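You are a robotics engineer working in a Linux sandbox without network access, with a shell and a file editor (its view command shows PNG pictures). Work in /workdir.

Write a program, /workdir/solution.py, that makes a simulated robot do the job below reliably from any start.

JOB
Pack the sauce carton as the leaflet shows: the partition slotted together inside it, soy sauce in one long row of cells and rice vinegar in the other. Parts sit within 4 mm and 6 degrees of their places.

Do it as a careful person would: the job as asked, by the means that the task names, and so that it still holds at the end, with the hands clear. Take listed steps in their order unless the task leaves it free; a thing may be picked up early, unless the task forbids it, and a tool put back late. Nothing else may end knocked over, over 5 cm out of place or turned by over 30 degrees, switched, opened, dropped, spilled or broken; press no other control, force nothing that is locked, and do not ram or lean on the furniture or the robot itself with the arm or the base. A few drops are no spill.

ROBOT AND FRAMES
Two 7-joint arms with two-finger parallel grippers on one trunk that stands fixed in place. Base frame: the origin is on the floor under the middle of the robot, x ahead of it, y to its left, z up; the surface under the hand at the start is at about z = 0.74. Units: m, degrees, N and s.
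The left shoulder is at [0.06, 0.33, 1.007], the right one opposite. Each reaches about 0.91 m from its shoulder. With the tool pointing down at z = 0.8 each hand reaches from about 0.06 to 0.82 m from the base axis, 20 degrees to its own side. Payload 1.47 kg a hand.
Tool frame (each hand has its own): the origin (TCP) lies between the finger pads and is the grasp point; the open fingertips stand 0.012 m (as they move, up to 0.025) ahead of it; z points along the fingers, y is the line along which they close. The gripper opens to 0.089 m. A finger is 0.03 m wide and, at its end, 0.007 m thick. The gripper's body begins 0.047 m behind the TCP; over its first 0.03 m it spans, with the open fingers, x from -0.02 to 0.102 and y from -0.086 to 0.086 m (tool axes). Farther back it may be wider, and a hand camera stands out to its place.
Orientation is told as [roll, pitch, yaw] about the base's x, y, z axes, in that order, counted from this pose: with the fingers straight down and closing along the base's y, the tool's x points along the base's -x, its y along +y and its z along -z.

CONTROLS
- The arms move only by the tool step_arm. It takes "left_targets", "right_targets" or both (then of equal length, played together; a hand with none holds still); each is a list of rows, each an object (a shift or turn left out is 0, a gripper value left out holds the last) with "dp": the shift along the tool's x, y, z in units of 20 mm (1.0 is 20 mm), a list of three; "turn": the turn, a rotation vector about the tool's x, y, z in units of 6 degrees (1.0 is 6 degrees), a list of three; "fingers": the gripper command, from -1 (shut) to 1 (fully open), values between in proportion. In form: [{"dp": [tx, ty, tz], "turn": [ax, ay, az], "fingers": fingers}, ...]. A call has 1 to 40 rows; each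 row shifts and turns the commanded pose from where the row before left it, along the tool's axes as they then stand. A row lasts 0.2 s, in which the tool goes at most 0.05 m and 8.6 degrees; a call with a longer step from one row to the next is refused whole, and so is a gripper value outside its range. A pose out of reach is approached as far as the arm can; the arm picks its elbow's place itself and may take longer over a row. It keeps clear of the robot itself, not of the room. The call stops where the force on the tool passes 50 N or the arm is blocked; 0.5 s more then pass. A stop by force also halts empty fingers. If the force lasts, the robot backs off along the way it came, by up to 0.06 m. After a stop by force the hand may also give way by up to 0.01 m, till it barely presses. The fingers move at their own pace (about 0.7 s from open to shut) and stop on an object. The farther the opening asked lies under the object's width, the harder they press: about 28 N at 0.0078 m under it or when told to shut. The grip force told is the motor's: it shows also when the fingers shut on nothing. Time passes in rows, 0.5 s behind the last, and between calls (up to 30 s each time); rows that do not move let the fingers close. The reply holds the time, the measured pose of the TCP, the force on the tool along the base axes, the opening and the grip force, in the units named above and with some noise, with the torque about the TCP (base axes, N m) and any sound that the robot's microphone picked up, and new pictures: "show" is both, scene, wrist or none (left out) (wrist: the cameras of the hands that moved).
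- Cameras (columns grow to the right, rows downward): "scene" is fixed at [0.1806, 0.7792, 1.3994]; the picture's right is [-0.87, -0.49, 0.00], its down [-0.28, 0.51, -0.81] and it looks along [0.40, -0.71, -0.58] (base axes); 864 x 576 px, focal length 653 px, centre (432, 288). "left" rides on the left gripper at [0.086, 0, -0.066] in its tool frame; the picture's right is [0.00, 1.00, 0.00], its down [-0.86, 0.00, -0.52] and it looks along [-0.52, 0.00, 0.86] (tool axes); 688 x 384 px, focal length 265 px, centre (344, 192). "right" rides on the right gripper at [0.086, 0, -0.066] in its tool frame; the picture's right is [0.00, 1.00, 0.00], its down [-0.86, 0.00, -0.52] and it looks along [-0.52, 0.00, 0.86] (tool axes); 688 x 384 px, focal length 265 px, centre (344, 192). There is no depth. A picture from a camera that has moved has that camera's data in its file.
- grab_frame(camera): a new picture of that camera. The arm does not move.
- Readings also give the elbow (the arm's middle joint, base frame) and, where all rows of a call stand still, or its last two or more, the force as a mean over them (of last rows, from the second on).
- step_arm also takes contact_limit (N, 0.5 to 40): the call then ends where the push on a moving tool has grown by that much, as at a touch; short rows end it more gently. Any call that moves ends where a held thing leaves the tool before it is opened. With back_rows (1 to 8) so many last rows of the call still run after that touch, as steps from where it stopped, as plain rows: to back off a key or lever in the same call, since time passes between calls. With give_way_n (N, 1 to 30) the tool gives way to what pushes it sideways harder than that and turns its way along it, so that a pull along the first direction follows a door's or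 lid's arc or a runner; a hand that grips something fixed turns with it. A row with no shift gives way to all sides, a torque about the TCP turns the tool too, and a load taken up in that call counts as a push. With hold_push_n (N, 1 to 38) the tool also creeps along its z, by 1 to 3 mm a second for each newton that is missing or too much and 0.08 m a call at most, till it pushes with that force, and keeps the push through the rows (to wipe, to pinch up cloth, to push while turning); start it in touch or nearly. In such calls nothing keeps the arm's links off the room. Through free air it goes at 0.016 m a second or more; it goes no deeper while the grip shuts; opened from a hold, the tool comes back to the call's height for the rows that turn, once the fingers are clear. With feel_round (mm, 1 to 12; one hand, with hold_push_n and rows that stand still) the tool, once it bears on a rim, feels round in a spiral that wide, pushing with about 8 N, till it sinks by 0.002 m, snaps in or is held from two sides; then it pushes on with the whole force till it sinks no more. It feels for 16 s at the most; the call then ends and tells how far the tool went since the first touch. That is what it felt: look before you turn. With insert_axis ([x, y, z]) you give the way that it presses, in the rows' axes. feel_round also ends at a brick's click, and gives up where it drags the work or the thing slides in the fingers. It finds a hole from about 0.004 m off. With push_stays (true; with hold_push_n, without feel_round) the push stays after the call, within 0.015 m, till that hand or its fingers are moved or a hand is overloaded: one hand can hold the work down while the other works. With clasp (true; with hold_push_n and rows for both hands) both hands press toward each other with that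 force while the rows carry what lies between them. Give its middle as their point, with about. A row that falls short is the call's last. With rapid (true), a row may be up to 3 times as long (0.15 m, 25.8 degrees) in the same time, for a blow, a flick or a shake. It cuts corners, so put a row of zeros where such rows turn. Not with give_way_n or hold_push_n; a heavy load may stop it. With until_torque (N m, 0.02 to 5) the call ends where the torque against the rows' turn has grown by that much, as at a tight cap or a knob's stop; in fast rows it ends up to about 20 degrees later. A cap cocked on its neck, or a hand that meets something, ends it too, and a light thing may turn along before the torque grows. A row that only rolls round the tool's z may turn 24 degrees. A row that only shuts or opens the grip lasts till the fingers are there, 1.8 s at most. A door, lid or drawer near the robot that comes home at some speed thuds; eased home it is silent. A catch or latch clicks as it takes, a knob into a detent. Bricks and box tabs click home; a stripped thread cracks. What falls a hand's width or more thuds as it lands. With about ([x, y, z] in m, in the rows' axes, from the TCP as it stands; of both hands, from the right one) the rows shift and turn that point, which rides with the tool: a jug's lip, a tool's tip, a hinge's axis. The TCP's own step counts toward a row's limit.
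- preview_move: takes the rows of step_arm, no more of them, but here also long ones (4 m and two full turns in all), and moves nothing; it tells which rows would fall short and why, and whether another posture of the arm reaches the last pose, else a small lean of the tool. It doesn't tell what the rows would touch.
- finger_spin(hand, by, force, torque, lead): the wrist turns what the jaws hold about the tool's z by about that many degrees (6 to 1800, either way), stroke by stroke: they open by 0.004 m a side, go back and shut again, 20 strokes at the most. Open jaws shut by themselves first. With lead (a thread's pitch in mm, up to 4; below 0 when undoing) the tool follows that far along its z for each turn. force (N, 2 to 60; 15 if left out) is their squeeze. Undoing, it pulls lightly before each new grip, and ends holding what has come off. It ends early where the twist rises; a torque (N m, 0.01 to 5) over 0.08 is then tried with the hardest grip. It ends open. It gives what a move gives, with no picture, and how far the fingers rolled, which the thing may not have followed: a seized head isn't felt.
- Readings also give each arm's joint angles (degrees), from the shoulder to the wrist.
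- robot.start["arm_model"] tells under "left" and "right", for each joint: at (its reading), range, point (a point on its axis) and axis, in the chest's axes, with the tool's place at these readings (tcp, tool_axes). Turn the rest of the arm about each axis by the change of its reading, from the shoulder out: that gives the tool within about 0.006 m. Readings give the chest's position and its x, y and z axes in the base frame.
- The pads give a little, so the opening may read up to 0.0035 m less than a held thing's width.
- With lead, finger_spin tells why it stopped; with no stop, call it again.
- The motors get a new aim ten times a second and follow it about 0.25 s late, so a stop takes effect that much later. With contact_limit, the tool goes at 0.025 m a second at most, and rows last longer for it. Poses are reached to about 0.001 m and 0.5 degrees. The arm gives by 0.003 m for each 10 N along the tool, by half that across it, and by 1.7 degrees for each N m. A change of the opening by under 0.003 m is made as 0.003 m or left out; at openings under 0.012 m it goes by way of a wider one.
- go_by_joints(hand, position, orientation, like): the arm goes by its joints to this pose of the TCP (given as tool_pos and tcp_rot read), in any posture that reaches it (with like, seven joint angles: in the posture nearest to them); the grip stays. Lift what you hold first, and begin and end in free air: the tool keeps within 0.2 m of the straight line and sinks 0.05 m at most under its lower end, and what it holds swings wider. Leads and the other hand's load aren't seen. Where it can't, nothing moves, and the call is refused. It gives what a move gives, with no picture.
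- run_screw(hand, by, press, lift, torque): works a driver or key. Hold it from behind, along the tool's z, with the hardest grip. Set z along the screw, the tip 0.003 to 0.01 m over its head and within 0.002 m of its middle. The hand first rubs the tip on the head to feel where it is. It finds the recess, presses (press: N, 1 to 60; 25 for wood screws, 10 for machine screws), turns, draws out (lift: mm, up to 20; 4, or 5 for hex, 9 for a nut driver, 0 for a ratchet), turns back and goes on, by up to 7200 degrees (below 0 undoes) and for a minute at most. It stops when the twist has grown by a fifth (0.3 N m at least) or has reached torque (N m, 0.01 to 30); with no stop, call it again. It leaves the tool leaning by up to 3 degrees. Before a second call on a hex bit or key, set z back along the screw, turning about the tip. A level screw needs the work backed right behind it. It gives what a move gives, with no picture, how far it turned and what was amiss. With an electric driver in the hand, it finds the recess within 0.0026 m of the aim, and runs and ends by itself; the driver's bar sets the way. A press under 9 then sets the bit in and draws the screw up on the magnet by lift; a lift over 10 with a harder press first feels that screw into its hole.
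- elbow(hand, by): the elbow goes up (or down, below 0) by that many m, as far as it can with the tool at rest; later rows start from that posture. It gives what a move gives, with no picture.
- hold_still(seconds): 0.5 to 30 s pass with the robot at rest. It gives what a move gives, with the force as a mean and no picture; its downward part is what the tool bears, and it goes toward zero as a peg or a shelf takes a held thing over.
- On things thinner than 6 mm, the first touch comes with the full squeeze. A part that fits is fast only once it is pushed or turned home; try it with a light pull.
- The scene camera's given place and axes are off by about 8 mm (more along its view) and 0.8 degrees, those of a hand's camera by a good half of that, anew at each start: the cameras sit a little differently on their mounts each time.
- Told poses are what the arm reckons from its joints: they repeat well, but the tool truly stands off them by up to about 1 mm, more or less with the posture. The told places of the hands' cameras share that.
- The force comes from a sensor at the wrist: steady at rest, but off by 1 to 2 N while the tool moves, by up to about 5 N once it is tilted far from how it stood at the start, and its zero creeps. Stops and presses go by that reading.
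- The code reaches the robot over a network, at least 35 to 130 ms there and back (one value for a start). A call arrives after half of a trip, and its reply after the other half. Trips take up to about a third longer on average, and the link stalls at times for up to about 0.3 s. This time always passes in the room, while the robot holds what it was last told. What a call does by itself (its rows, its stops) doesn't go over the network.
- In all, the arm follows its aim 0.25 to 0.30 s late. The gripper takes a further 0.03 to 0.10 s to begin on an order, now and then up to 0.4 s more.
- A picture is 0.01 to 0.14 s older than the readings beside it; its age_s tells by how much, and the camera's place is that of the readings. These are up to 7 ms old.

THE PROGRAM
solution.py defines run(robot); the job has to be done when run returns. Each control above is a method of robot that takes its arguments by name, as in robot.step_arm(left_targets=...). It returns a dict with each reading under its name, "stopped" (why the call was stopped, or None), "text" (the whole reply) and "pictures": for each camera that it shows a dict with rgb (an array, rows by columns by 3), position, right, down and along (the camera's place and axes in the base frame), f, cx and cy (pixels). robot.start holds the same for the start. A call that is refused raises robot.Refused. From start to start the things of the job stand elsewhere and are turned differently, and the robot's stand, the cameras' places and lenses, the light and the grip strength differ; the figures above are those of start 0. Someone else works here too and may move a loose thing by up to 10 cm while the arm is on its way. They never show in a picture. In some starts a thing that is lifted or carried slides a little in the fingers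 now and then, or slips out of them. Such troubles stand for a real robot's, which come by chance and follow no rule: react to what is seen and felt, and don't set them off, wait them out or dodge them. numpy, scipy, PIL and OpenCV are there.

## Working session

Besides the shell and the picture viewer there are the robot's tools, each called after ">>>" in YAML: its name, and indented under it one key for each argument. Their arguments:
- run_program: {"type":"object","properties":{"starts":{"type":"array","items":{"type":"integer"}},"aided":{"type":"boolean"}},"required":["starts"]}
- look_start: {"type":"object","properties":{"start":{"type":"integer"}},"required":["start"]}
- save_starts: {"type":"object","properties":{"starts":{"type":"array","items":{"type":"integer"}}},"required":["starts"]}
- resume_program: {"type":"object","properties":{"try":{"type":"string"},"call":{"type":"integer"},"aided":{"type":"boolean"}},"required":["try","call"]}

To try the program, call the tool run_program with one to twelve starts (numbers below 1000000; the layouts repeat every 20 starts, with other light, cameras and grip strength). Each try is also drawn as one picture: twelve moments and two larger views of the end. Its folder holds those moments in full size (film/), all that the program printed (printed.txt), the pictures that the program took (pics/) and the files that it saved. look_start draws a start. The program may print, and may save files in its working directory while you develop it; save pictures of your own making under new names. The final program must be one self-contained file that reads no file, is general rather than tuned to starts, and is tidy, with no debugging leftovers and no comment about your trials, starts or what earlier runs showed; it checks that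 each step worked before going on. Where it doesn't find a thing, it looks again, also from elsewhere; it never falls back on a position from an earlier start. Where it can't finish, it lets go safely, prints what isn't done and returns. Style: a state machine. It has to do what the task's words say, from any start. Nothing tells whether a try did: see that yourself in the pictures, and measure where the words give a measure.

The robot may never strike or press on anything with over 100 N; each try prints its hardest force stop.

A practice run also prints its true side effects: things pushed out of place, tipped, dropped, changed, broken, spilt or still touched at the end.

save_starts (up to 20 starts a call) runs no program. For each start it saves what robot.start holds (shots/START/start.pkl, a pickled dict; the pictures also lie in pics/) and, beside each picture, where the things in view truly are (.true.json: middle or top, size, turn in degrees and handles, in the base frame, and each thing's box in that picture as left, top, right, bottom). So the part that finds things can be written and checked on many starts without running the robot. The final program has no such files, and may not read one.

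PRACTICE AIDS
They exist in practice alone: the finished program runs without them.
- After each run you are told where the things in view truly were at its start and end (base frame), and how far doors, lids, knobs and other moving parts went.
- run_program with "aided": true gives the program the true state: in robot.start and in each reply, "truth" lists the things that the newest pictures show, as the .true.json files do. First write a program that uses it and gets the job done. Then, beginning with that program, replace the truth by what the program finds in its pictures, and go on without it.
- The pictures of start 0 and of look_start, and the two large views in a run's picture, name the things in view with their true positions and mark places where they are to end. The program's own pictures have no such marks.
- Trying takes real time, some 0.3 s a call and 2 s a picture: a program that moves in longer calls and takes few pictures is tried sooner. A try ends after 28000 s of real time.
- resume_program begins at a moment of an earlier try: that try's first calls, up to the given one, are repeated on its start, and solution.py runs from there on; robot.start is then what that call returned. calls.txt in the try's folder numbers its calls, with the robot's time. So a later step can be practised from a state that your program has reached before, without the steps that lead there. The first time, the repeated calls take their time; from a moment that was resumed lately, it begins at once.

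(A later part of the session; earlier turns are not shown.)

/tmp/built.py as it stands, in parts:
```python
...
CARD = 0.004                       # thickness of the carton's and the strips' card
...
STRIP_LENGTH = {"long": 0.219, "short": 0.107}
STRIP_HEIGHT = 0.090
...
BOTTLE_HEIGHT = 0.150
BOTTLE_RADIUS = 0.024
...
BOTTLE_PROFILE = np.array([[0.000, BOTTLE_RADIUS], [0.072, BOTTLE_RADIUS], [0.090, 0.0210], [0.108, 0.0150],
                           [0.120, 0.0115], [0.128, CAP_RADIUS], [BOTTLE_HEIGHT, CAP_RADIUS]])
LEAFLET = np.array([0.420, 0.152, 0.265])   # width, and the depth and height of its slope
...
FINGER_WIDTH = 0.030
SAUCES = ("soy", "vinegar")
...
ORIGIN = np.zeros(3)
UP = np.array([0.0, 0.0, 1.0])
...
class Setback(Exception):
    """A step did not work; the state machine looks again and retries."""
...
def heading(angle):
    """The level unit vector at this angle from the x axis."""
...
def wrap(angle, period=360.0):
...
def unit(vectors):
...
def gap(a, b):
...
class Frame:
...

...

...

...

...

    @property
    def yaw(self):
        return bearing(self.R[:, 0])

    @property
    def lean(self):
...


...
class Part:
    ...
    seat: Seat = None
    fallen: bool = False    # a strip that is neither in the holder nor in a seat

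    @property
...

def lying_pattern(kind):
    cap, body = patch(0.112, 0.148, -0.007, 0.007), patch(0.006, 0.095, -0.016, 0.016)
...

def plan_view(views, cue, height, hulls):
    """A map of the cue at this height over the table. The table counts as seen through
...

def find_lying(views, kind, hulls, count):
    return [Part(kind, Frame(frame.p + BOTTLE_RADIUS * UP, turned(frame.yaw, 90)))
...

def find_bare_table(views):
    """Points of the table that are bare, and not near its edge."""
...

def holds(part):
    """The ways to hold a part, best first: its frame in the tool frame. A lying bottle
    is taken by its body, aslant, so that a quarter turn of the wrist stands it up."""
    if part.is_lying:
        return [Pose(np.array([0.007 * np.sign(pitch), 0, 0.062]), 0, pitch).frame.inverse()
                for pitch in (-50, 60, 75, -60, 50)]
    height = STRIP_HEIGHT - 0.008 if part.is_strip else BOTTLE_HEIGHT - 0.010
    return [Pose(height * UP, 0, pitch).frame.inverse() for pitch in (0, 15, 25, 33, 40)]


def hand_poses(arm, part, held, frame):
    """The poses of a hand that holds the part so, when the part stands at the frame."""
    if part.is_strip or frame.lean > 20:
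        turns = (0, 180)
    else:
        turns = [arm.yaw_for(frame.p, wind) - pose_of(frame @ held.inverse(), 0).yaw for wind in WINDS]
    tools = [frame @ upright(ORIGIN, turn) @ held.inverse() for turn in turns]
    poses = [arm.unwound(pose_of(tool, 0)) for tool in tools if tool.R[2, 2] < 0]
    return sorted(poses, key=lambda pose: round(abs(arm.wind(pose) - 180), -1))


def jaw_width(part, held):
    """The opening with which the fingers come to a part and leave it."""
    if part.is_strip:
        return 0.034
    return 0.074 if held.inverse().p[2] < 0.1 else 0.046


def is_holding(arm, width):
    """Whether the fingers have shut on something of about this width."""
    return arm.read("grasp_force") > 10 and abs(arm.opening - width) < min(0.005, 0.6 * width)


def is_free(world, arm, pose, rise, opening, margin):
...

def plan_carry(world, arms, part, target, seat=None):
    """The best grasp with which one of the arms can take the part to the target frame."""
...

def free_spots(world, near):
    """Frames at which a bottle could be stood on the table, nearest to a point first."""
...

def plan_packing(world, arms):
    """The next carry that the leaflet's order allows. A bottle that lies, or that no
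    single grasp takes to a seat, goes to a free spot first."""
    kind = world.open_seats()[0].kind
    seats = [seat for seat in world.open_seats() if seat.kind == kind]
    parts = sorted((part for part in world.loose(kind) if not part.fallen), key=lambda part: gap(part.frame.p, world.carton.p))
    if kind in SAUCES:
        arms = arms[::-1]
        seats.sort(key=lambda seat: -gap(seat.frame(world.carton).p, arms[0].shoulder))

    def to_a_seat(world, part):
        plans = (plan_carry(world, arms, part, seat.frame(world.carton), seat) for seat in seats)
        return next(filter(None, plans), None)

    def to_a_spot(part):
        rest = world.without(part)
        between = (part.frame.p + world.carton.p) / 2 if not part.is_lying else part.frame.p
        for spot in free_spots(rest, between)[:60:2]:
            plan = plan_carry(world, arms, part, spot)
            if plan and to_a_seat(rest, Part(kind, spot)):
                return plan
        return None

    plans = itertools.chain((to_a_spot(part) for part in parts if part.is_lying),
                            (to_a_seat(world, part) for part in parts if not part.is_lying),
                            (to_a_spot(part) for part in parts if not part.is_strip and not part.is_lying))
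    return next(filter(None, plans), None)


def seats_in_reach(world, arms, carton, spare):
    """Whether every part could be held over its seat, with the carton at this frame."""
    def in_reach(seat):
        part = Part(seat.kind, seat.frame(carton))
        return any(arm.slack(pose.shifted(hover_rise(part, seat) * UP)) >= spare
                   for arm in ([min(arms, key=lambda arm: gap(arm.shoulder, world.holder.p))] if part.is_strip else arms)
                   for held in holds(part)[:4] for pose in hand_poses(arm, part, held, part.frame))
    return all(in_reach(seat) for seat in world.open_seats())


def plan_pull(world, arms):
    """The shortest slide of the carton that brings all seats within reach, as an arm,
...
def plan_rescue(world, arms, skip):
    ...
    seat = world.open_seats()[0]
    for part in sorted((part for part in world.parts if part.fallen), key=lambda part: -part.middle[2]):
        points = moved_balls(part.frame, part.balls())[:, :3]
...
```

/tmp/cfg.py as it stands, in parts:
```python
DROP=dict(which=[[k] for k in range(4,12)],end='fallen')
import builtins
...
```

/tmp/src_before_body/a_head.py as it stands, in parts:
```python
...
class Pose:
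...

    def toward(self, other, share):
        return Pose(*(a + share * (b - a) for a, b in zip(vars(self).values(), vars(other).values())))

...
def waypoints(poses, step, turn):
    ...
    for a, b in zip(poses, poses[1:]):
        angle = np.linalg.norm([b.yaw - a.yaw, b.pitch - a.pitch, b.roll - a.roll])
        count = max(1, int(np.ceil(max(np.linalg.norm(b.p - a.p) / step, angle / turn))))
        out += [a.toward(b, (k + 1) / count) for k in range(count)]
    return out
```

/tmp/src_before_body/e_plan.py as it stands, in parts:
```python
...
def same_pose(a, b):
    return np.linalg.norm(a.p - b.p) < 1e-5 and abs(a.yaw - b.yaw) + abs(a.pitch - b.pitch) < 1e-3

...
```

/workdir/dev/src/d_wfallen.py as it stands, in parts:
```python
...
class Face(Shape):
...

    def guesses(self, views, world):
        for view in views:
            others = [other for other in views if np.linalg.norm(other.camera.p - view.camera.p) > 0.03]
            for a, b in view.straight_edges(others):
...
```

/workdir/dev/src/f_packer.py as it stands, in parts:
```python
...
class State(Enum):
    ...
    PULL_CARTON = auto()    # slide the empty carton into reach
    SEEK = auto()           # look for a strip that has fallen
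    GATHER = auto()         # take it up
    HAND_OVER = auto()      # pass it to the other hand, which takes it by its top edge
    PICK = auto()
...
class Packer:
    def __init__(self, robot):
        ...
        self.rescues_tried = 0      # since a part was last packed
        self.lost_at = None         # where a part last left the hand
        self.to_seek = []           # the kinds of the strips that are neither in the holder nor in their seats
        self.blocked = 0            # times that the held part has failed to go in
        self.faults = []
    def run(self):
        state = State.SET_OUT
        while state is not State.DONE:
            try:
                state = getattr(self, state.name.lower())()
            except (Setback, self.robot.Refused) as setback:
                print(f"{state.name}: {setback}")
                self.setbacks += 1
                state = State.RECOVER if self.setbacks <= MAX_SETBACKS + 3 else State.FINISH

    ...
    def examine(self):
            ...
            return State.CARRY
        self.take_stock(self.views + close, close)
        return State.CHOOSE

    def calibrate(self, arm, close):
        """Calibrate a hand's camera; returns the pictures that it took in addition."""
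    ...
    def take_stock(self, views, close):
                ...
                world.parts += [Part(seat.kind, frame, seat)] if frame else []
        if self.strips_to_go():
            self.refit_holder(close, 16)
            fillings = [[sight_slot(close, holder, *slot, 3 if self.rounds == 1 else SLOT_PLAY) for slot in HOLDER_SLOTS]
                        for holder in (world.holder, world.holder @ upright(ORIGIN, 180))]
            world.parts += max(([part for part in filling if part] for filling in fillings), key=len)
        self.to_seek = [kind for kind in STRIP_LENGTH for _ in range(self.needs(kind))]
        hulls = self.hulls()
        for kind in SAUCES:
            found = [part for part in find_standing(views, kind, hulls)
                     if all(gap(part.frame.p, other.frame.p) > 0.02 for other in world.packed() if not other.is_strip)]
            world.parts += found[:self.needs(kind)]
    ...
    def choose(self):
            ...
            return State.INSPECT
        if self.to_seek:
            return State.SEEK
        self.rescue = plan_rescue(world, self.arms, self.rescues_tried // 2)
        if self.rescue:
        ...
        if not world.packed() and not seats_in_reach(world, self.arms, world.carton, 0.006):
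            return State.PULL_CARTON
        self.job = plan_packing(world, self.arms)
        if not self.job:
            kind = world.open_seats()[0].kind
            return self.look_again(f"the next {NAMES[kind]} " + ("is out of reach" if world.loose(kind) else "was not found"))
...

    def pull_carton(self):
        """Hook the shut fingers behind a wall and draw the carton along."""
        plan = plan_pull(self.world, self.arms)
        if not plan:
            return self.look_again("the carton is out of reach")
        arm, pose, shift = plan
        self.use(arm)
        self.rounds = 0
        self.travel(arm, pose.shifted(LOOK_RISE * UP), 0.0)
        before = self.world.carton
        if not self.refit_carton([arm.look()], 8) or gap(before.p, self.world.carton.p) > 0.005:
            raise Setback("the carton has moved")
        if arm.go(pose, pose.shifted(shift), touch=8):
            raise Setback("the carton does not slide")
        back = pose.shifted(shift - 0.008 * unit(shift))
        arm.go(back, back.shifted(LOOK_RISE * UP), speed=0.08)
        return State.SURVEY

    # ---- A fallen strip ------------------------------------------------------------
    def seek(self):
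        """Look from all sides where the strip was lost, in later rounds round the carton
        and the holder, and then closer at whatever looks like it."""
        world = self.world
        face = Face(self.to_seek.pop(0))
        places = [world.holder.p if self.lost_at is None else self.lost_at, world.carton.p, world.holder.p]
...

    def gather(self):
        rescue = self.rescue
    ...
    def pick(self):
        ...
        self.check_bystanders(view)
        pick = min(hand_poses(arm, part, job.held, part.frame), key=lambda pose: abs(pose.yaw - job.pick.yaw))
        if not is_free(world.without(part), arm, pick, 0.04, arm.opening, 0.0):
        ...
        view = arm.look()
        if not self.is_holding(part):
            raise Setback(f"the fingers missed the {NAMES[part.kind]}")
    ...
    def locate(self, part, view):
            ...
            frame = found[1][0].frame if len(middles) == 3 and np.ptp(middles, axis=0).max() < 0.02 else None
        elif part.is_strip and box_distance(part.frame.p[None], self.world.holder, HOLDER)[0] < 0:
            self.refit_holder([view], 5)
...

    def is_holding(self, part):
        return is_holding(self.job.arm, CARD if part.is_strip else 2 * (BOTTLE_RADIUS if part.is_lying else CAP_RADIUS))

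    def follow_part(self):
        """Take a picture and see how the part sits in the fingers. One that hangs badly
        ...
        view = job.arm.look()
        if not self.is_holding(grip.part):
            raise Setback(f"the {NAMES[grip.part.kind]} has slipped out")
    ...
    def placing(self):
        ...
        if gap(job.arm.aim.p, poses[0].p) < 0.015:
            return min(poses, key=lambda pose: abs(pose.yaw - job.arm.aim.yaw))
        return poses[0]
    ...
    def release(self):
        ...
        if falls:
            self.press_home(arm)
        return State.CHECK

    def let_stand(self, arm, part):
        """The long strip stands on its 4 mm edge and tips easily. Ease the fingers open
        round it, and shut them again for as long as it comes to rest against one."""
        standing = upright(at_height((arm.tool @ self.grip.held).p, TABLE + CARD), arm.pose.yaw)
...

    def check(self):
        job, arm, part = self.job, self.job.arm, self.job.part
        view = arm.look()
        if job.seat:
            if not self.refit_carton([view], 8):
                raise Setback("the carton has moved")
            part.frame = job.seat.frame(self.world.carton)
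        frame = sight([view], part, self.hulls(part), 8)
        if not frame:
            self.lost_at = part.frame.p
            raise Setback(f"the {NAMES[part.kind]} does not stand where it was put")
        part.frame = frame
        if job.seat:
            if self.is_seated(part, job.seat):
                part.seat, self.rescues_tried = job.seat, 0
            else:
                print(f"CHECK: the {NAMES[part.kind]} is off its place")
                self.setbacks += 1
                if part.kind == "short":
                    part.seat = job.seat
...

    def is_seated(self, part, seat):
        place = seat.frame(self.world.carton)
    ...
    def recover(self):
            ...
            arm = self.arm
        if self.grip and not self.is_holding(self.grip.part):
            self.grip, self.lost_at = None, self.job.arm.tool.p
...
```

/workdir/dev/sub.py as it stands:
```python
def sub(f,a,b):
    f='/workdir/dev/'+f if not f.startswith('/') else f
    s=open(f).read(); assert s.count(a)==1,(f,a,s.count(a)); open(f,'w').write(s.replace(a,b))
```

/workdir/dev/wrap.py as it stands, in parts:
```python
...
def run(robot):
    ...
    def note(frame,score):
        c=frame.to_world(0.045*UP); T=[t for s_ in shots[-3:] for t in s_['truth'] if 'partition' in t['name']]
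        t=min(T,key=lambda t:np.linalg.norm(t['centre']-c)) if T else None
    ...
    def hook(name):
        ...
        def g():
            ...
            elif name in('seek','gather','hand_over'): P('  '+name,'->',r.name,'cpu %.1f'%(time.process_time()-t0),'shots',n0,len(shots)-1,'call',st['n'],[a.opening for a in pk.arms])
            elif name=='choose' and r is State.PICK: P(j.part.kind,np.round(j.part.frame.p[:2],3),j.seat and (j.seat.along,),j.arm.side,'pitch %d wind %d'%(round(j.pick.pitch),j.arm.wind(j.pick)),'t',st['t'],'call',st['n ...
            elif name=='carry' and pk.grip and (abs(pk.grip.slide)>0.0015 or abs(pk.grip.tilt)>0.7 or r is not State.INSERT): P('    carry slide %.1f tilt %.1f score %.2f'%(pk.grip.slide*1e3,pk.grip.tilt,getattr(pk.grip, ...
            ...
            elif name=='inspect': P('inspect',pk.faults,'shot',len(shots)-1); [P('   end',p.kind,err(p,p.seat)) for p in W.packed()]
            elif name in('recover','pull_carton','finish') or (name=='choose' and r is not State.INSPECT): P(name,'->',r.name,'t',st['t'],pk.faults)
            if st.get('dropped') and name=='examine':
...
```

```bash
cd /workdir/dev; cat > /tmp/edit2.py <<'EOF'
exec(open('/workdir/dev/sub.py').read())
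def between(f,a,b,new):
    f='/workdir/dev/'+f; s=open(f).read(); i=s.index(a); j=s.index(b,i); open(f,'w').write(s[:i]+new+s[j:])
between('src/e_plan.py','def holds(part):','def is_holding(arm','''def holds(part):
    """The ways to hold a part, best first: its frame in the tool frame. A bottle that has
    fallen can also be taken by its body, aslant, so that a turn of the wrist stands it up."""
    height = STRIP_HEIGHT - 0.008 if part.is_strip else BOTTLE_HEIGHT - 0.010
    hands = [Pose(height * UP, 0, pitch) for pitch in (0, 15, 25, 33, 40) if part.frame.lean < 45]
    hands += [Pose(np.array([0.007 * np.sign(pitch), 0, z]), 0, pitch) for z in (0.060, 0.040)
              for pitch in (60, -50, 50, -60, 70, 90, -90, 110, -110) if part.fallen]
    return [hand.frame.inverse() for hand in hands]


def hand_poses(arm, part, held, frame):
    """The poses of a hand that holds the part so, when the part is at the frame."""
    if part.is_strip:
        turns = (0, 180)
    elif frame.lean > 20:
        turns = (0, 180, 20, 160, -20, 200)
    else:
        turns = [arm.yaw_for(frame.p, wind) - pose_of(frame @ held.inverse(), 0).yaw for wind in WINDS]
    tools = [frame @ upright(ORIGIN, turn) @ held.inverse() for turn in turns]
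    poses = [arm.unwound(pose_of(tool, 0)) for tool in tools if tool.R[2, 2] < -0.3]
    return sorted(poses, key=lambda pose: (round(abs(pose.roll) / 20), round(abs(arm.wind(pose) - 180), -1)))


def grip_width(part, held):
    return CARD if part.is_strip else 2 * np.interp(held.inverse().p[2], *BOTTLE_PROFILE.T)


def jaw_width(part, held):
    """The opening with which the fingers come to a part and leave it."""
    return grip_width(part, held) + (0.030 if part.is_strip else 0.020)


''')
between('src/e_plan.py','def plan_carry(','def free_spots(','''def carries(world, arms, part, places):
    """For each of the places (seats, or frames outside the carton) that one grasp can take
    the part to, the best way to do it."""
    grasps = [(arm, held, [pose for pose in hand_poses(arm, part, held, part.frame)
                           if is_free(world, arm, pose, LOOK_RISE, jaw_width(part, held), margin)])
              for margin, arm, held in itertools.product((0.008, 0.002), arms, holds(part))]
    world = world.without(part)

    def ways(target, seat):
        for arm, held, picks in grasps:
            poses = placings(world, arm, part, held, target, seat) if picks else []
            for pick, place in itertools.product(picks[:2], poses[:2]):
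                hover = place.shifted(hover_rise(part, seat) * UP)
                if route(world, arm, pick.shifted(LIFT * UP), hover, laden_balls(part, held)):
                    yield Carry(arm, part, held, pick, target, seat)

    for place in places:
        yield from itertools.islice(ways(place.frame(world.carton), place) if place in SEATS else ways(place, None), 1)


''')
between('src/e_plan.py','def plan_packing(','def seats_in_reach(','''def plan_packing(world, arms):
    """The next carry that the leaflet's order allows. A bottle that has fallen, or that no
    single grasp takes to a seat, goes to a free spot first."""
    kind = world.open_seats()[0].kind
    seats = [seat for seat in world.open_seats() if seat.kind == kind]
    parts = sorted((part for part in world.loose(kind) if not part.fallen), key=lambda part: gap(part.frame.p, world.carton.p))
    fallen = sorted((part for part in world.loose(*SAUCES) if part.fallen), key=lambda part: -part.middle[2])
    if kind in SAUCES:
        arms = arms[::-1]
        seats.sort(key=lambda seat: -gap(seat.frame(world.carton).p, arms[0].shoulder))

    def stand(world, part, spots):
        rest = world.without(part)
        return (carry for carry in carries(world, arms, part, spots[:60:2])
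                if part.kind != kind or any(carries(rest, arms, Part(kind, carry.target), seats)))

    def stand_near(world, part, point):
        return stand(world, part, free_spots(world.without(part), point))

    def lay_in_the_open(part):
        rest = world.without(part)
        beds = [Frame(spot.p + BOTTLE_RADIUS * UP - BOTTLE_HEIGHT / 2 * heading(yaw), turned(yaw, 90))
                for spot in free_spots(rest, part.middle)[:120:4] for yaw in range(0, 360, 60)]
        beds = [bed for bed in beds if rest.clearance(moved_balls(bed, part.balls()) + [0, 0, 0.025, 0]) > 0.024]
        return (carry for carry in carries(world, arms, part, beds[:40])
                if any(stand_near(rest, Part(part.kind, carry.target, fallen=True), carry.target.p)))

    def make_room(part):
        for other in sorted(world.loose(*SAUCES), key=lambda other: gap(other.middle, part.middle)):
            if not other.fallen and gap(other.middle, part.middle) < 0.16:
                yield from stand(world, other, [spot for spot in free_spots(world, other.frame.p) if gap(spot.p, part.middle) > 0.22])

    plans = itertools.chain((stand_near(world, part, part.middle) for part in fallen),
                            (lay_in_the_open(part) for part in fallen),
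                            (carries(world, arms, part, seats) for part in parts),
                            (stand_near(world, part, (part.frame.p + world.carton.p) / 2) for part in parts if not part.is_strip),
                            (make_room(part) for part in fallen))
    return next(itertools.chain.from_iterable(plans), None)


''')
sub('src/c_world.py','''    fallen: bool = False    # a strip that is neither in the holder nor in a seat
''','''    fallen: bool = False    # a bottle that does not stand, or a strip that is neither in the holder nor in a seat
''')
sub('src/c_world.py','''    @property
    def is_lying(self):
        return self.frame.lean > 20

''','')
between('src/d_vsearch.py','def lying_pattern(','def plan_view(','')
between('src/d_vsearch.py','def find_lying(','def find_bare_table(','')
sub('src/e_rescue.py','for part in sorted((part for part in world.parts if part.fallen), key','for part in sorted((part for part in world.loose(*STRIP_LENGTH) if part.fallen), key')
EOF
cp /tmp/built.py /tmp/built_old.py; python3 /tmp/edit2.py; grep -n "is_lying\|find_lying\|plan_carry" src/*.py wrap.py
```

```text
src/f_packer.py:238:            world.parts += find_lying(views, kind, self.hulls(), self.needs(kind)) if self.needs(kind) else []
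src/f_packer.py:418:        if part.is_lying:
src/f_packer.py:420:            found = [find_lying([view], part.kind, self.hulls(part), 1) for view in time_to_roll]
src/f_packer.py:435:        return is_holding(self.job.arm, CARD if part.is_strip else 2 * (BOTTLE_RADIUS if part.is_lying else CAP_RADIUS))
src/f_packer.py:444:        if not grip.part.is_lying and not (grip.follow(view) and abs(grip.tilt) < 4 and grip.slide < 0.02):
src/f_packer.py:503:        height = self.feel_down(place, place.shifted(shift - (0.014 if part.is_lying else 0.006) * UP))
wrap.py:57:            if name in('survey','examine'): P(name,'t',st['t'],'cpu %.1f'%(time.process_time()-t0),'shots',n0,len(shots)-1,'carton',W.carton and (np.round(W.carton.p[:2],3),round(W.carton.yaw)),{k:len(W.loose(k)) for k in NAMES},'packed',len(W.packed()),'lying',sum(p.is_lying for p in W.parts),'leaflet',W.leaflet is not None,'->',r.name)
```

```bash
cd /workdir/dev; cat >> sub.py <<'EOF'
def between(f,a,b,new):
    f='/workdir/dev/'+f; s=open(f).read(); assert s.count(a)==1,(a,s.count(a)); i=s.index(a); j=s.index(b,i); open(f,'w').write(s[:i]+new+s[j:])
EOF
cat > /tmp/edit3.py <<'EOF'
exec(open('/workdir/dev/sub.py').read())
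F='src/f_packer.py'
sub(F,'''    SEEK = auto()           # look for a strip that has fallen
    GATHER = auto()         # take it up
''','''    SEEK = auto()           # look for parts that have fallen
    GATHER = auto()         # take up a fallen strip
''')
sub(F,'''        self.to_seek = []           # the kinds of the strips that are neither in the holder nor in their seats
''','')
sub(F,'''        while state is not State.DONE:
            try:
''','''        while state is not State.DONE:
            if self.setbacks > MAX_SETBACKS + 3:
                state = State.FINISH
            try:
''')
sub(F,'state = State.RECOVER if self.setbacks <= MAX_SETBACKS + 3 else State.FINISH','state = State.RECOVER')
sub(F,'''        self.take_stock(self.views + close, close)
        return State.CHOOSE
''','''        self.take_stock(self.views + close, close)
        may_have_fallen = self.lost_at is not None or self.rounds > 1
        return State.SEEK if self.needs(*STRIP_LENGTH) or self.needs(*SAUCES) and may_have_fallen else State.CHOOSE
''')
sub(F,'''        self.to_seek = [kind for kind in STRIP_LENGTH for _ in range(self.needs(kind))]
''','')
sub(F,'''        for kind in SAUCES:
            world.parts += find_lying(views, kind, self.hulls(), self.needs(kind)) if self.needs(kind) else []
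''','')
sub(F,'''        if self.to_seek:
            return State.SEEK
''','')
between(F,'    # ---- A fallen strip ---','    def gather(self):','''    # ---- Fallen parts --------------------------------------------------------------
    def seek(self):
        """Look from all sides where a part was lost, in later rounds round the carton and the holder."""
        world = self.world
        places = [world.holder.p if self.lost_at is None else self.lost_at, world.carton.p, world.holder.p]
        views = self.views[-8:] + self.look_round(at_height(places[self.rounds - 1], TABLE + 0.05), lambda wind: (wind, -10, 0.32))
        for kind in NAMES:
            while self.needs(kind) and (part := self.find_fallen(shape_of(kind), views)):
                world.parts.append(part)
        return State.CHOOSE

    def look_round(self, point, way):
        arm = min(self.arms, key=lambda arm: gap(arm.shoulder, point) - 0.1 * arm.sign)
        return self.look_at(arm, point, map(way, RING))

    def find_fallen(self, shape, views):
        """Look closer at whatever looks like a missing part; the first that is one, or None."""
        world = self.world
        for frame in shape.find([EdgeView(view, known_lines(world)) for view in views], world):
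            close = self.look_round(frame.to_world(shape.middle), lambda wind: facing(self.arm, frame, wind))
            frame, score = shape.refine([EdgeView(view, known_lines(world)) for view in close or views], frame, [4] * 6)
            self.note(frame, score)
            part = shape.part_at(frame)
            stands = score > 0.2 and frame.lean < 30 and sight(close, part, self.hulls(), 3)
            if (score > 0.35 or stands) and shape.is_possible(world, frame.p[None], frame.R[None])[0]:
                return part
        return None

''')
sub('src/d_wfallen.py','''    def guesses(self, views, world):
        for view in views:
''','''    def part_at(self, frame):
        return Part(self.kind, frame, fallen=True)

    def guesses(self, views, world):
        for view in views:
''')
sub('src/d_wfallen.py','''    def guesses(self, views, world):
        """All attitudes''','''    def part_at(self, frame):
        """The bottle, with its frame spun so that y is level."""
        if frame.lean < 8:
            return Part(self.kind, upright(frame.p))
        return Part(self.kind, Frame(frame.p, turned(bearing(frame.R[:, 2]), frame.lean)), fallen=True)

    def guesses(self, views, world):
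        """All attitudes''')
s=open('/workdir/dev/src/d_wfallen.py').read()
open('/workdir/dev/src/d_wfallen.py','w').write(s+'''def shape_of(kind):
    return Face(kind) if kind in STRIP_LENGTH else Body(kind)


''')
between(F,'        if part.is_lying:\n            time_to_roll','        elif part.is_strip and box','''        if part.fallen:
            frame, score = Body(part.kind).refine([EdgeView(view)], part.frame, [0.1, 4, 2, 3, 0.1, 0.1])
            self.note(frame, score)
            frame = frame if score > 0.25 else None
''')
between(F,'    def is_holding(self, part):','    def follow_part(','''    def is_holding(self):
        return is_holding(self.job.arm, grip_width(self.job.part, self.job.held))

''')
sub(F,'if not self.is_holding(part):','if not self.is_holding():')
sub(F,'if not self.is_holding(grip.part):','if not self.is_holding():')
sub(F,'not self.is_holding(self.grip.part):','not self.is_holding():')
sub(F,'if not grip.part.is_lying and not','if not grip.part.fallen and not')
sub(F,'0.014 if part.is_lying else','0.014 if part.fallen else')
sub(F,'part.frame), key=lambda pose: abs(pose.yaw - job.pick.yaw))','part.frame), key=job.pick.turn_to)')
sub(F,'return min(poses, key=lambda pose: abs(pose.yaw - job.arm.aim.yaw))','return min(poses, key=job.arm.aim.turn_to)')
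sub(F,'''            self.press_home(arm)
        return State.CHECK
''','''            self.press_home(arm)
        if part.fallen:
            self.lost_at = part.frame.p
            self.setbacks += 1
        return State.SURVEY if part.fallen else State.CHECK
''')
sub('src/a_head.py','''    def toward(self, other, share):
''','''    def turn_to(self, other):
        return float(np.linalg.norm([other.yaw - self.yaw, other.pitch - self.pitch, other.roll - self.roll]))

    def toward(self, other, share):
''')
sub('src/a_head.py','''        angle = np.linalg.norm([b.yaw - a.yaw, b.pitch - a.pitch, b.roll - a.roll])
        count = max(1, int(np.ceil(max(np.linalg.norm(b.p - a.p) / step, angle / turn))))
''','''        count = max(1, int(np.ceil(max(np.linalg.norm(b.p - a.p) / step, a.turn_to(b) / turn))))
''')
sub('src/e_plan.py','abs(a.yaw - b.yaw) + abs(a.pitch - b.pitch) < 1e-3','a.turn_to(b) < 1e-3')
sub('wrap.py',"sum(p.is_lying for p in W.parts)","sum(p.fallen for p in W.parts)")
sub('wrap.py',"""c=frame.to_world(0.045*UP); T=[t for s_ in shots[-3:] for t in s_['truth'] if 'partition' in t['name']]""","""bot=not pk.strips_to_go(); c=frame.to_world((0.075 if bot else 0.045)*UP); T=[t for s_ in shots[-3:] for t in s_['truth'] if ('bottle' if bot else 'partition') in t['name']]""")
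sub('wrap.py',"""'pitch %d wind %d'%(round(j.pick.pitch),j.arm.wind(j.pick)),""","""'pitch %d wind %d'%(round(j.pick.pitch),j.arm.wind(j.pick)),*(() if j.seat else ('\\n  TO SPOT',np.round(j.target.p,3),'lean %d fallen %d'%(j.target.lean,j.part.fallen),'hold z %.3f p %d'%(j.held.inverse().p[2],np.degrees(np.arccos(-j.held.R[2,2]))),'pick p %d r %d w %d cpu %.1f'%(j.pick.pitch,j.pick.roll,j.arm.wind(j.pick),time.process_time()-t0))),""")
EOF
python3 /tmp/edit3.py; cd /workdir; dev/build.sh
cat > /tmp/t19.py <<'EOF'
exec(open('/workdir/dev/env.py').read())
res=pickle.load(open('/tmp/botworlds2.pkl','rb')); rb,_=layout(0); arms=[Arm(rb,'left'),Arm(rb,'right')]
for run,W in res.items():
    W.parts=[Body(p.kind).part_at(p.frame) if p.fallen else p for p in W.parts]
    print(run[-3:],end=': ')
    for step in range(12):
        if not any(p.fallen for p in W.parts): break
        t0=time.time(); j=plan_packing(W,arms)
        if not j: print('NO PLAN %.1fs'%(time.time()-t0),end=''); break
        h=j.held.inverse()
        print('[%s%s->%s %s z%d θ%d pick p%d r%d w%d %.1fs]'%(j.part.kind[0],'!' if j.part.fallen else '','seat' if j.seat else 'bed' if j.target.lean>9 else 'spot',j.arm.side[0],h.p[2]*1e3,np.degrees(np.arctan2(-h.R[0,2],-h.R[2,2])),j.pick.pitch,j.pick.roll,j.arm.wind(j.pick),time.time()-t0),end=' ')
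        j.part.frame=j.target; j.part.seat=j.seat; j.part.fallen=j.target.lean>9
    print()
EOF
python3 /tmp/t19.py
```

```text
2354 solution.py
120: [s!->spot r z139 θ0 pick p-15 r0 w179 0.8s] 
121: [v!->spot r z60 θ-50 pick p42 r0 w210 0.5s] [v->spot r z139 θ33 pick p33 r0 w179 1.2s] NO PLAN 0.8s
152: [v!->spot r z60 θ-50 pick p37 r0 w176 0.7s] 
153: [s!->spot r z60 θ-50 pick p39 r0 w90 0.6s] 
154: [s!->spot r z139 θ25 pick p-16 r0 w121 0.8s] 
155: [s->seat r z139 θ14 pick p14 r0 w179 0.7s] [s->seat r z139 θ14 pick p14 r0 w179 0.7s] [s->seat r z139 θ0 pick p0 r0 w180 0.7s] [v->spot r z139 θ25 pick p24 r0 w179 0.9s] NO PLAN 0.6s
156: [s!->bed r z60 θ90 pick p0 r0 w268 1.8s] [s!->spot r z60 θ-50 pick p40 r0 w312 0.7s] 
157: [v->seat r z139 θ14 pick p15 r0 w180 1.1s] [v!->spot r z60 θ-50 pick p39 r0 w193 0.8s] 
158: [v!->spot l z59 θ70 pick p-22 r0 w293 0.6s] 
159: [v!->spot r z60 θ-50 pick p41 r0 w269 0.8s] 
160: [s!->bed l z60 θ110 pick p-20 r0 w187 1.7s] [s!->spot l z60 θ-50 pick p40 r0 w111 0.5s] 
163: [s!->bed r z60 θ90 pick p0 r0 w43 1.9s] [s!->spot r z59 θ70 pick p-20 r0 w203 0.6s] /tmp/built.py:1327: UserWarning: Gimbal lock detected. Setting third angle to zero since it is not possible to uniquely determine all angles.
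  return [pose for pose in hand_poses(arm, part, held, target)
```

```bash
cd /workdir/dev; python3 - <<'EOF'
exec(open('/workdir/dev/sub.py').read())
sub('src/e_plan.py','[arm.yaw_for(frame.p, wind) - pose_of(frame @ held.inverse(), 0).yaw for wind in WINDS]','[arm.yaw_for(frame.p, wind) + 90 - bearing(frame.R @ held.R[1]) for wind in WINDS]')
EOF
cd /workdir; cat > /tmp/t18.py <<'EOF'
exec(open('/workdir/dev/env.py').read())
ims=[]
for run in ('runs/023_start121','runs/033_start155'):
    pk,V,close,F=bottle_state(run); c=np.array(F[0]['centre'])
    vs=sorted(V,key=lambda v:np.linalg.norm(v.project(c)-[344,150]))[:3]
    ims+=[crop(v,c,[(c[None],(0,255,0))],h=200) for v in vs]
sheet(ims,3)
res=pickle.load(open('/tmp/botworlds2.pkl','rb')); rb,_=layout(0); arms=[Arm(rb,'left'),Arm(rb,'right')]
for run in ('runs/023_start121','runs/033_start155'):
    W=res[run]; W.parts=[Body(p.kind).part_at(p.frame) if p.fallen else p for p in W.parts]; p=[p for p in W.parts if p.fallen and p.kind=='soy'][0]
    W.parts=[q for q in W.parts if q is p or q.seat]
    print(run,np.round(p.frame.p,3),np.round(p.frame.R[:,2],2))
    out=[]
    for arm in arms:
        for held in holds(p):
            for pose in hand_poses(arm,p,held,p.frame):
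                sl=min(arm.slack(pose),arm.slack(pose.shifted(LOOK_RISE*UP))); cl=W.clearance_along([pose.shifted(LOOK_RISE*UP),pose],gripper_balls(jaw_width(p,held)))
                out.append((round(min(sl,cl),4),round(sl,3),round(cl,4),arm.side,round(pose.pitch),round(pose.roll),round(arm.wind(pose)),round(held.inverse().p[2],3)))
    for o in sorted(out,reverse=True)[:5]: print('   ',*o)
EOF
python3 /tmp/t18.py
```

```text
runs/023_start121 [ 0.593 -0.094  0.766] [ 1.    0.04 -0.03]
    0.0017 0.082 0.0017 right 2 0 20 0.04
    0.0017 0.082 0.0017 right -2 0 200 0.04
    0.0012 0.109 0.0012 right -2 -20 200 0.04
    0.0005 0.09 0.0005 right -2 -20 199 0.06
    -0.0004 0.144 -0.0004 right 18 0 199 0.06
runs/033_start155 [ 0.823 -0.042  0.77 ] [ 0.06  1.   -0.08]
    -0.0123 -0.012 -0.006 left 33 -24 97 0.06
    -0.0123 -0.012 -0.006 left -33 24 277 0.06
    -0.0126 -0.013 -0.0064 left -23 22 281 0.06
    -0.0164 -0.016 -0.0073 left 33 -24 98 0.04
    -0.0164 -0.016 -0.0094 left -33 24 278 0.04
```

View /workdir/dev/v.jpg

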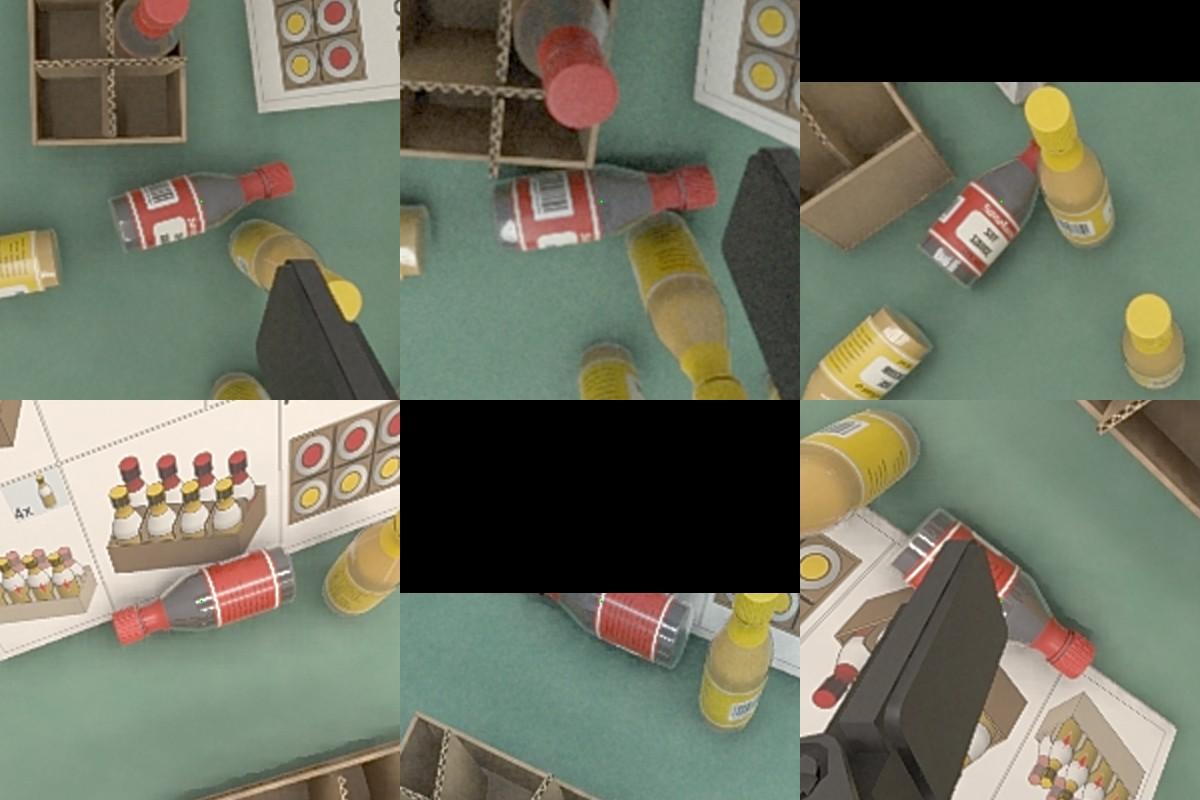

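```bash
cd /workdir/dev; python3 - <<'EOF'
exec(open('/workdir/dev/sub.py').read())
sub('src/e_plan.py','for z in (0.060, 0.040)','for z in (0.060, 0.042, 0.024)')
EOF
cd /workdir; python3 /tmp/t19.py | grep 121; cat > /tmp/t20.py <<'EOF'
exec(open('/workdir/dev/env.py').read())
for run in BOT:
    pk,V,close,F=bottle_state(run); W=pk.world; S,_=after(run); T=[t for s in S[-3:] for t in s['truth'] if 'short' in t['name']]
    print(run[-3:],len(close),len(W.packed()),end=' ')
    for p in W.packed():
        if p.kind=='short':
            f=p.seat.frame(W.carton); fit=fit_outline(close,STRIP_TOP['short'],f,W.without(p).hulls(),(0,4,20)); t=min(T,key=lambda t:gap(t['centre'],f.p))
            print('| true %3d %4.1f seen %5.1f %4.1f sup %.2f n%d'%(wrap(t['yaw']-f.yaw,180),f.to_local(t['centre'])[1]*1e3,wrap(fit.frame.yaw-f.yaw,180),f.to_local(fit.frame.p)[1]*1e3,fit.support,fit.seen),end=' ')
    print()
EOF
python3 /tmp/t20.py
```

```text
121: [v!->spot r z60 θ-50 pick p42 r0 w210 0.6s] [v->spot r z139 θ33 pick p33 r0 w179 1.3s] NO PLAN 0.9s
154: [s!->spot r z139 θ25 pick p-16 r0 w121 0.9s] 
120 3 6 | true   0 -0.2 seen  -0.4 -0.5 sup 0.86 n24 | true   1 -0.8 seen   0.8 -0.3 sup 0.79 n25 
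121 3 6 | true   0 -0.0 seen   0.3 -0.2 sup 0.85 n26 | true   0  0.3 seen   0.2 -0.1 sup 0.83 n24 
152 3 7 | true   7 -2.0 seen   7.1 -1.8 sup 0.82 n28 | true   0 -0.9 seen   0.0 -1.4 sup 0.85 n27 
153 3 6 | true   0 -0.5 seen  -1.0 -1.8 sup 0.84 n25 | true  -1 -0.3 seen  -0.8 -0.9 sup 0.88 n25 
154 3 4 | true   1  1.3 seen   0.7  1.1 sup 1.00 n30 | true  -9  2.1 seen  -8.7  2.1 sup 0.80 n30 
155 3 3 | true   0  0.2 seen   0.1 -0.3 sup 0.97 n30 | true  17 -0.3 seen  16.7  0.3 sup 0.97 n30 
156 3 4 | true   0  1.0 seen  -0.5  0.9 sup 0.90 n30 | true   1  1.2 seen   0.5  1.7 sup 0.87 n30 
157 3 7 | true   3 -2.0 seen   2.1 -2.1 sup 0.83 n24 | true  -2 -0.2 seen  -2.7 -1.0 sup 0.74 n27 
158 3 7 | true   0  0.3 seen   0.2  0.4 sup 1.00 n20 | true  -1 -0.2 seen  -1.0 -0.4 sup 0.89 n27 
159 3 7 | true  -5  0.0 seen  -6.4 -0.2 sup 0.92 n24 | true   0  0.5 seen   0.2 -0.1 sup 0.76 n25 
160 3 3 | true   1 -1.2 seen   0.9 -1.7 sup 1.00 n30 | true   0  0.3 seen  -0.2 -1.1 sup 1.00 n30 
163 3 3 | true   0 -0.5 seen  -0.5  0.8 sup 0.90 n30 | true  -3  0.5 seen  -2.8  1.2 sup 0.87 n30 
```

```bash
cd /workdir/dev; cat > /tmp/edit4.py <<'EOF'
exec(open('/workdir/dev/sub.py').read())
F='src/f_packer.py'
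s=open('/workdir/dev/src/e_plan.py').read()
open('/workdir/dev/src/e_plan.py','w').write(s+'''def plan_straightening(world, arms):
    """A push with the edge of the shut fingers, from an empty cell, that turns a crooked
    short strip back; as an arm, its pose and its shift. None if there is none to make."""
    for part in (part for part in world.packed() if part.kind == "short"):
        place = part.seat.frame(world.carton)
        twist = wrap(part.frame.yaw - place.yaw, 180)
        for end, arm, turn in itertools.product((0.036, -0.036), arms, (90, -90)) if abs(twist) > 4 else ():
            side = np.sign(twist * end)
            point = place.to_world([end, side * (CARD + FINGER_WIDTH) / 2, STRIP_HEIGHT - 0.012 + fingertip(0.0)])
            shift = -side * (0.006 + 0.045 * np.sin(np.radians(abs(twist)))) * place.R[:, 1]
            pose = arm.unwound(Pose(point - shift, place.yaw + turn))
            if is_free(world, arm, pose, LOOK_RISE, 0.0, 0.001) and is_free(world.without(part), arm, pose.shifted(shift), 0.0, 0.0, 0.001):
                return arm, pose, shift
    return None


''')
sub(F,'''    SEEK = auto() ''','''    STRAIGHTEN = auto()     # push a crooked strip straight
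    SEEK = auto() ''')
sub(F,'''        self.lost_at = None  ''','''        self.pushes_tried = 0       # likewise
        self.lost_at = None  ''')
sub(F,'''        if self.strips_to_go():
            self.refit_holder(close, 16)
''','''        for part in (part for part in world.packed() if part.kind == "short"):
            fit = fit_outline(close, STRIP_TOP["short"], part.seat.frame(world.carton), self.hulls(part), (0, 4, 20))
            part.frame = fit.frame if fit.support > 0.5 else part.frame
        if self.strips_to_go():
            self.refit_holder(close, 16)
''')
sub(F,'''            return State.PULL_CARTON
''','''            return State.PULL_CARTON
        if self.pushes_tried < 4 and plan_straightening(world, self.arms):
            return State.STRAIGHTEN
''')
between(F,'    def pull_carton(self):','    # ---- Fallen parts','''    def pull_carton(self):
        """Hook the shut fingers behind a wall and draw the carton along."""
        plan = plan_pull(self.world, self.arms)
        return self.push(*plan) if plan else self.look_again("the carton is out of reach")

    def straighten(self):
        self.pushes_tried += 1
        return self.push(*plan_straightening(self.world, self.arms))

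    def push(self, arm, pose, shift):
        """Come down into the carton with the fingers shut, and push along the shift."""
        self.use(arm)
        self.rounds = 0
        self.travel(arm, pose.shifted(LOOK_RISE * UP), 0.0)
        before = self.world.carton
        if not self.refit_carton([arm.look()], 8) or gap(before.p, self.world.carton.p) > 0.005:
            raise Setback("the carton has moved")
        if arm.go(*map(arm.corrected, [pose, pose.shifted(shift)]), touch=8):
            raise Setback("the push in the carton met too much resistance")
        back = pose.shifted(shift - 0.006 * unit(shift))
        arm.go(back, back.shifted(LOOK_RISE * UP), speed=0.08)
        return State.SURVEY

''')
between(F,'''        if part.fallen:
            self.lost_at = part.frame.p
            self.setbacks += 1''','    def let_stand(','''        self.lost_at = part.frame.p
        self.setbacks += not job.seat
        return State.CHECK if job.seat else State.SURVEY

''')
between(F,'    def check(self):','    def is_seated(','''    def check(self):
        part, seat = self.job.part, self.job.seat
        view = self.job.arm.look()
        if not self.refit_carton([view], 8):
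            raise Setback("the carton has moved")
        part.frame = seat.frame(self.world.carton)
        frame = sight([view], part, self.hulls(part), 8)
        if not frame:
            raise Setback(f"the {NAMES[part.kind]} does not stand where it was put")
        part.frame = frame
        if self.is_seated(part, seat) or part.kind == "short":
            part.seat, self.rescues_tried, self.pushes_tried = seat, 0, 0
        else:
            print(f"CHECK: the {NAMES[part.kind]} is off its place")
            self.setbacks += 1
        self.check_bystanders(view)
        return State.CHOOSE

''')
sub('wrap.py',"elif name in('recover','pull_carton','finish')","elif name in('recover','pull_carton','straighten','finish')")
sub('wrap.py',"'leaflet',W.leaflet is not None,'->',r.name)","'twist',[round(wrap(p.frame.yaw-p.seat.frame(W.carton).yaw,180)) for p in W.packed() if p.kind=='short'],'' if W.leaflet else 'NO LEAFLET','->',r.name)")
EOF
python3 /tmp/edit4.py; cd /workdir; sed -i "s/end='fallen'/end=False/" /tmp/cfg.py; dev/build.sh x /tmp/cfg.py; cat > /tmp/t21.py <<'EOF'
exec(open('/workdir/dev/env.py').read())
for run in BOT:
    pk,V,close,F=bottle_state(run); pk.take_stock(V,close); W=pk.world; pl=plan_straightening(W,pk.arms)
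    print(run[-3:],[round(wrap(p.frame.yaw-p.seat.frame(W.carton).yaw,180)) for p in W.packed() if p.kind=='short'],pl and (pl[0].side,np.round(W.carton.to_local(pl[1].p),3),np.round(W.carton.R.T@pl[2],3)))
EOF
python3 /tmp/t21.py
```

```text
2379 solution.py
120 [0, 1, 2] None
121 [0, 0, 0] None
152 [7, 0, 1] ('left', array([-0.028, -0.036,  0.107]), array([-0.012,  0.   ,  0.   ]))
153 [-1, -1, 0] None
154 [1, -9, 1] ('left', array([ 0.026, -0.036,  0.107]), array([ 0.013, -0.   ,  0.   ]))
155 [0, 17, -8] ('left', array([-0.092,  0.036,  0.107]), array([ 0.019, -0.   ,  0.   ]))
156 [0, 1, 1] None
157 [2, -3, 2] None
158 [0, -1, -1] None
159 [-6, 0, -2] None
160 [1, 0, 0] None
163 [-1, -3, -1] None
```

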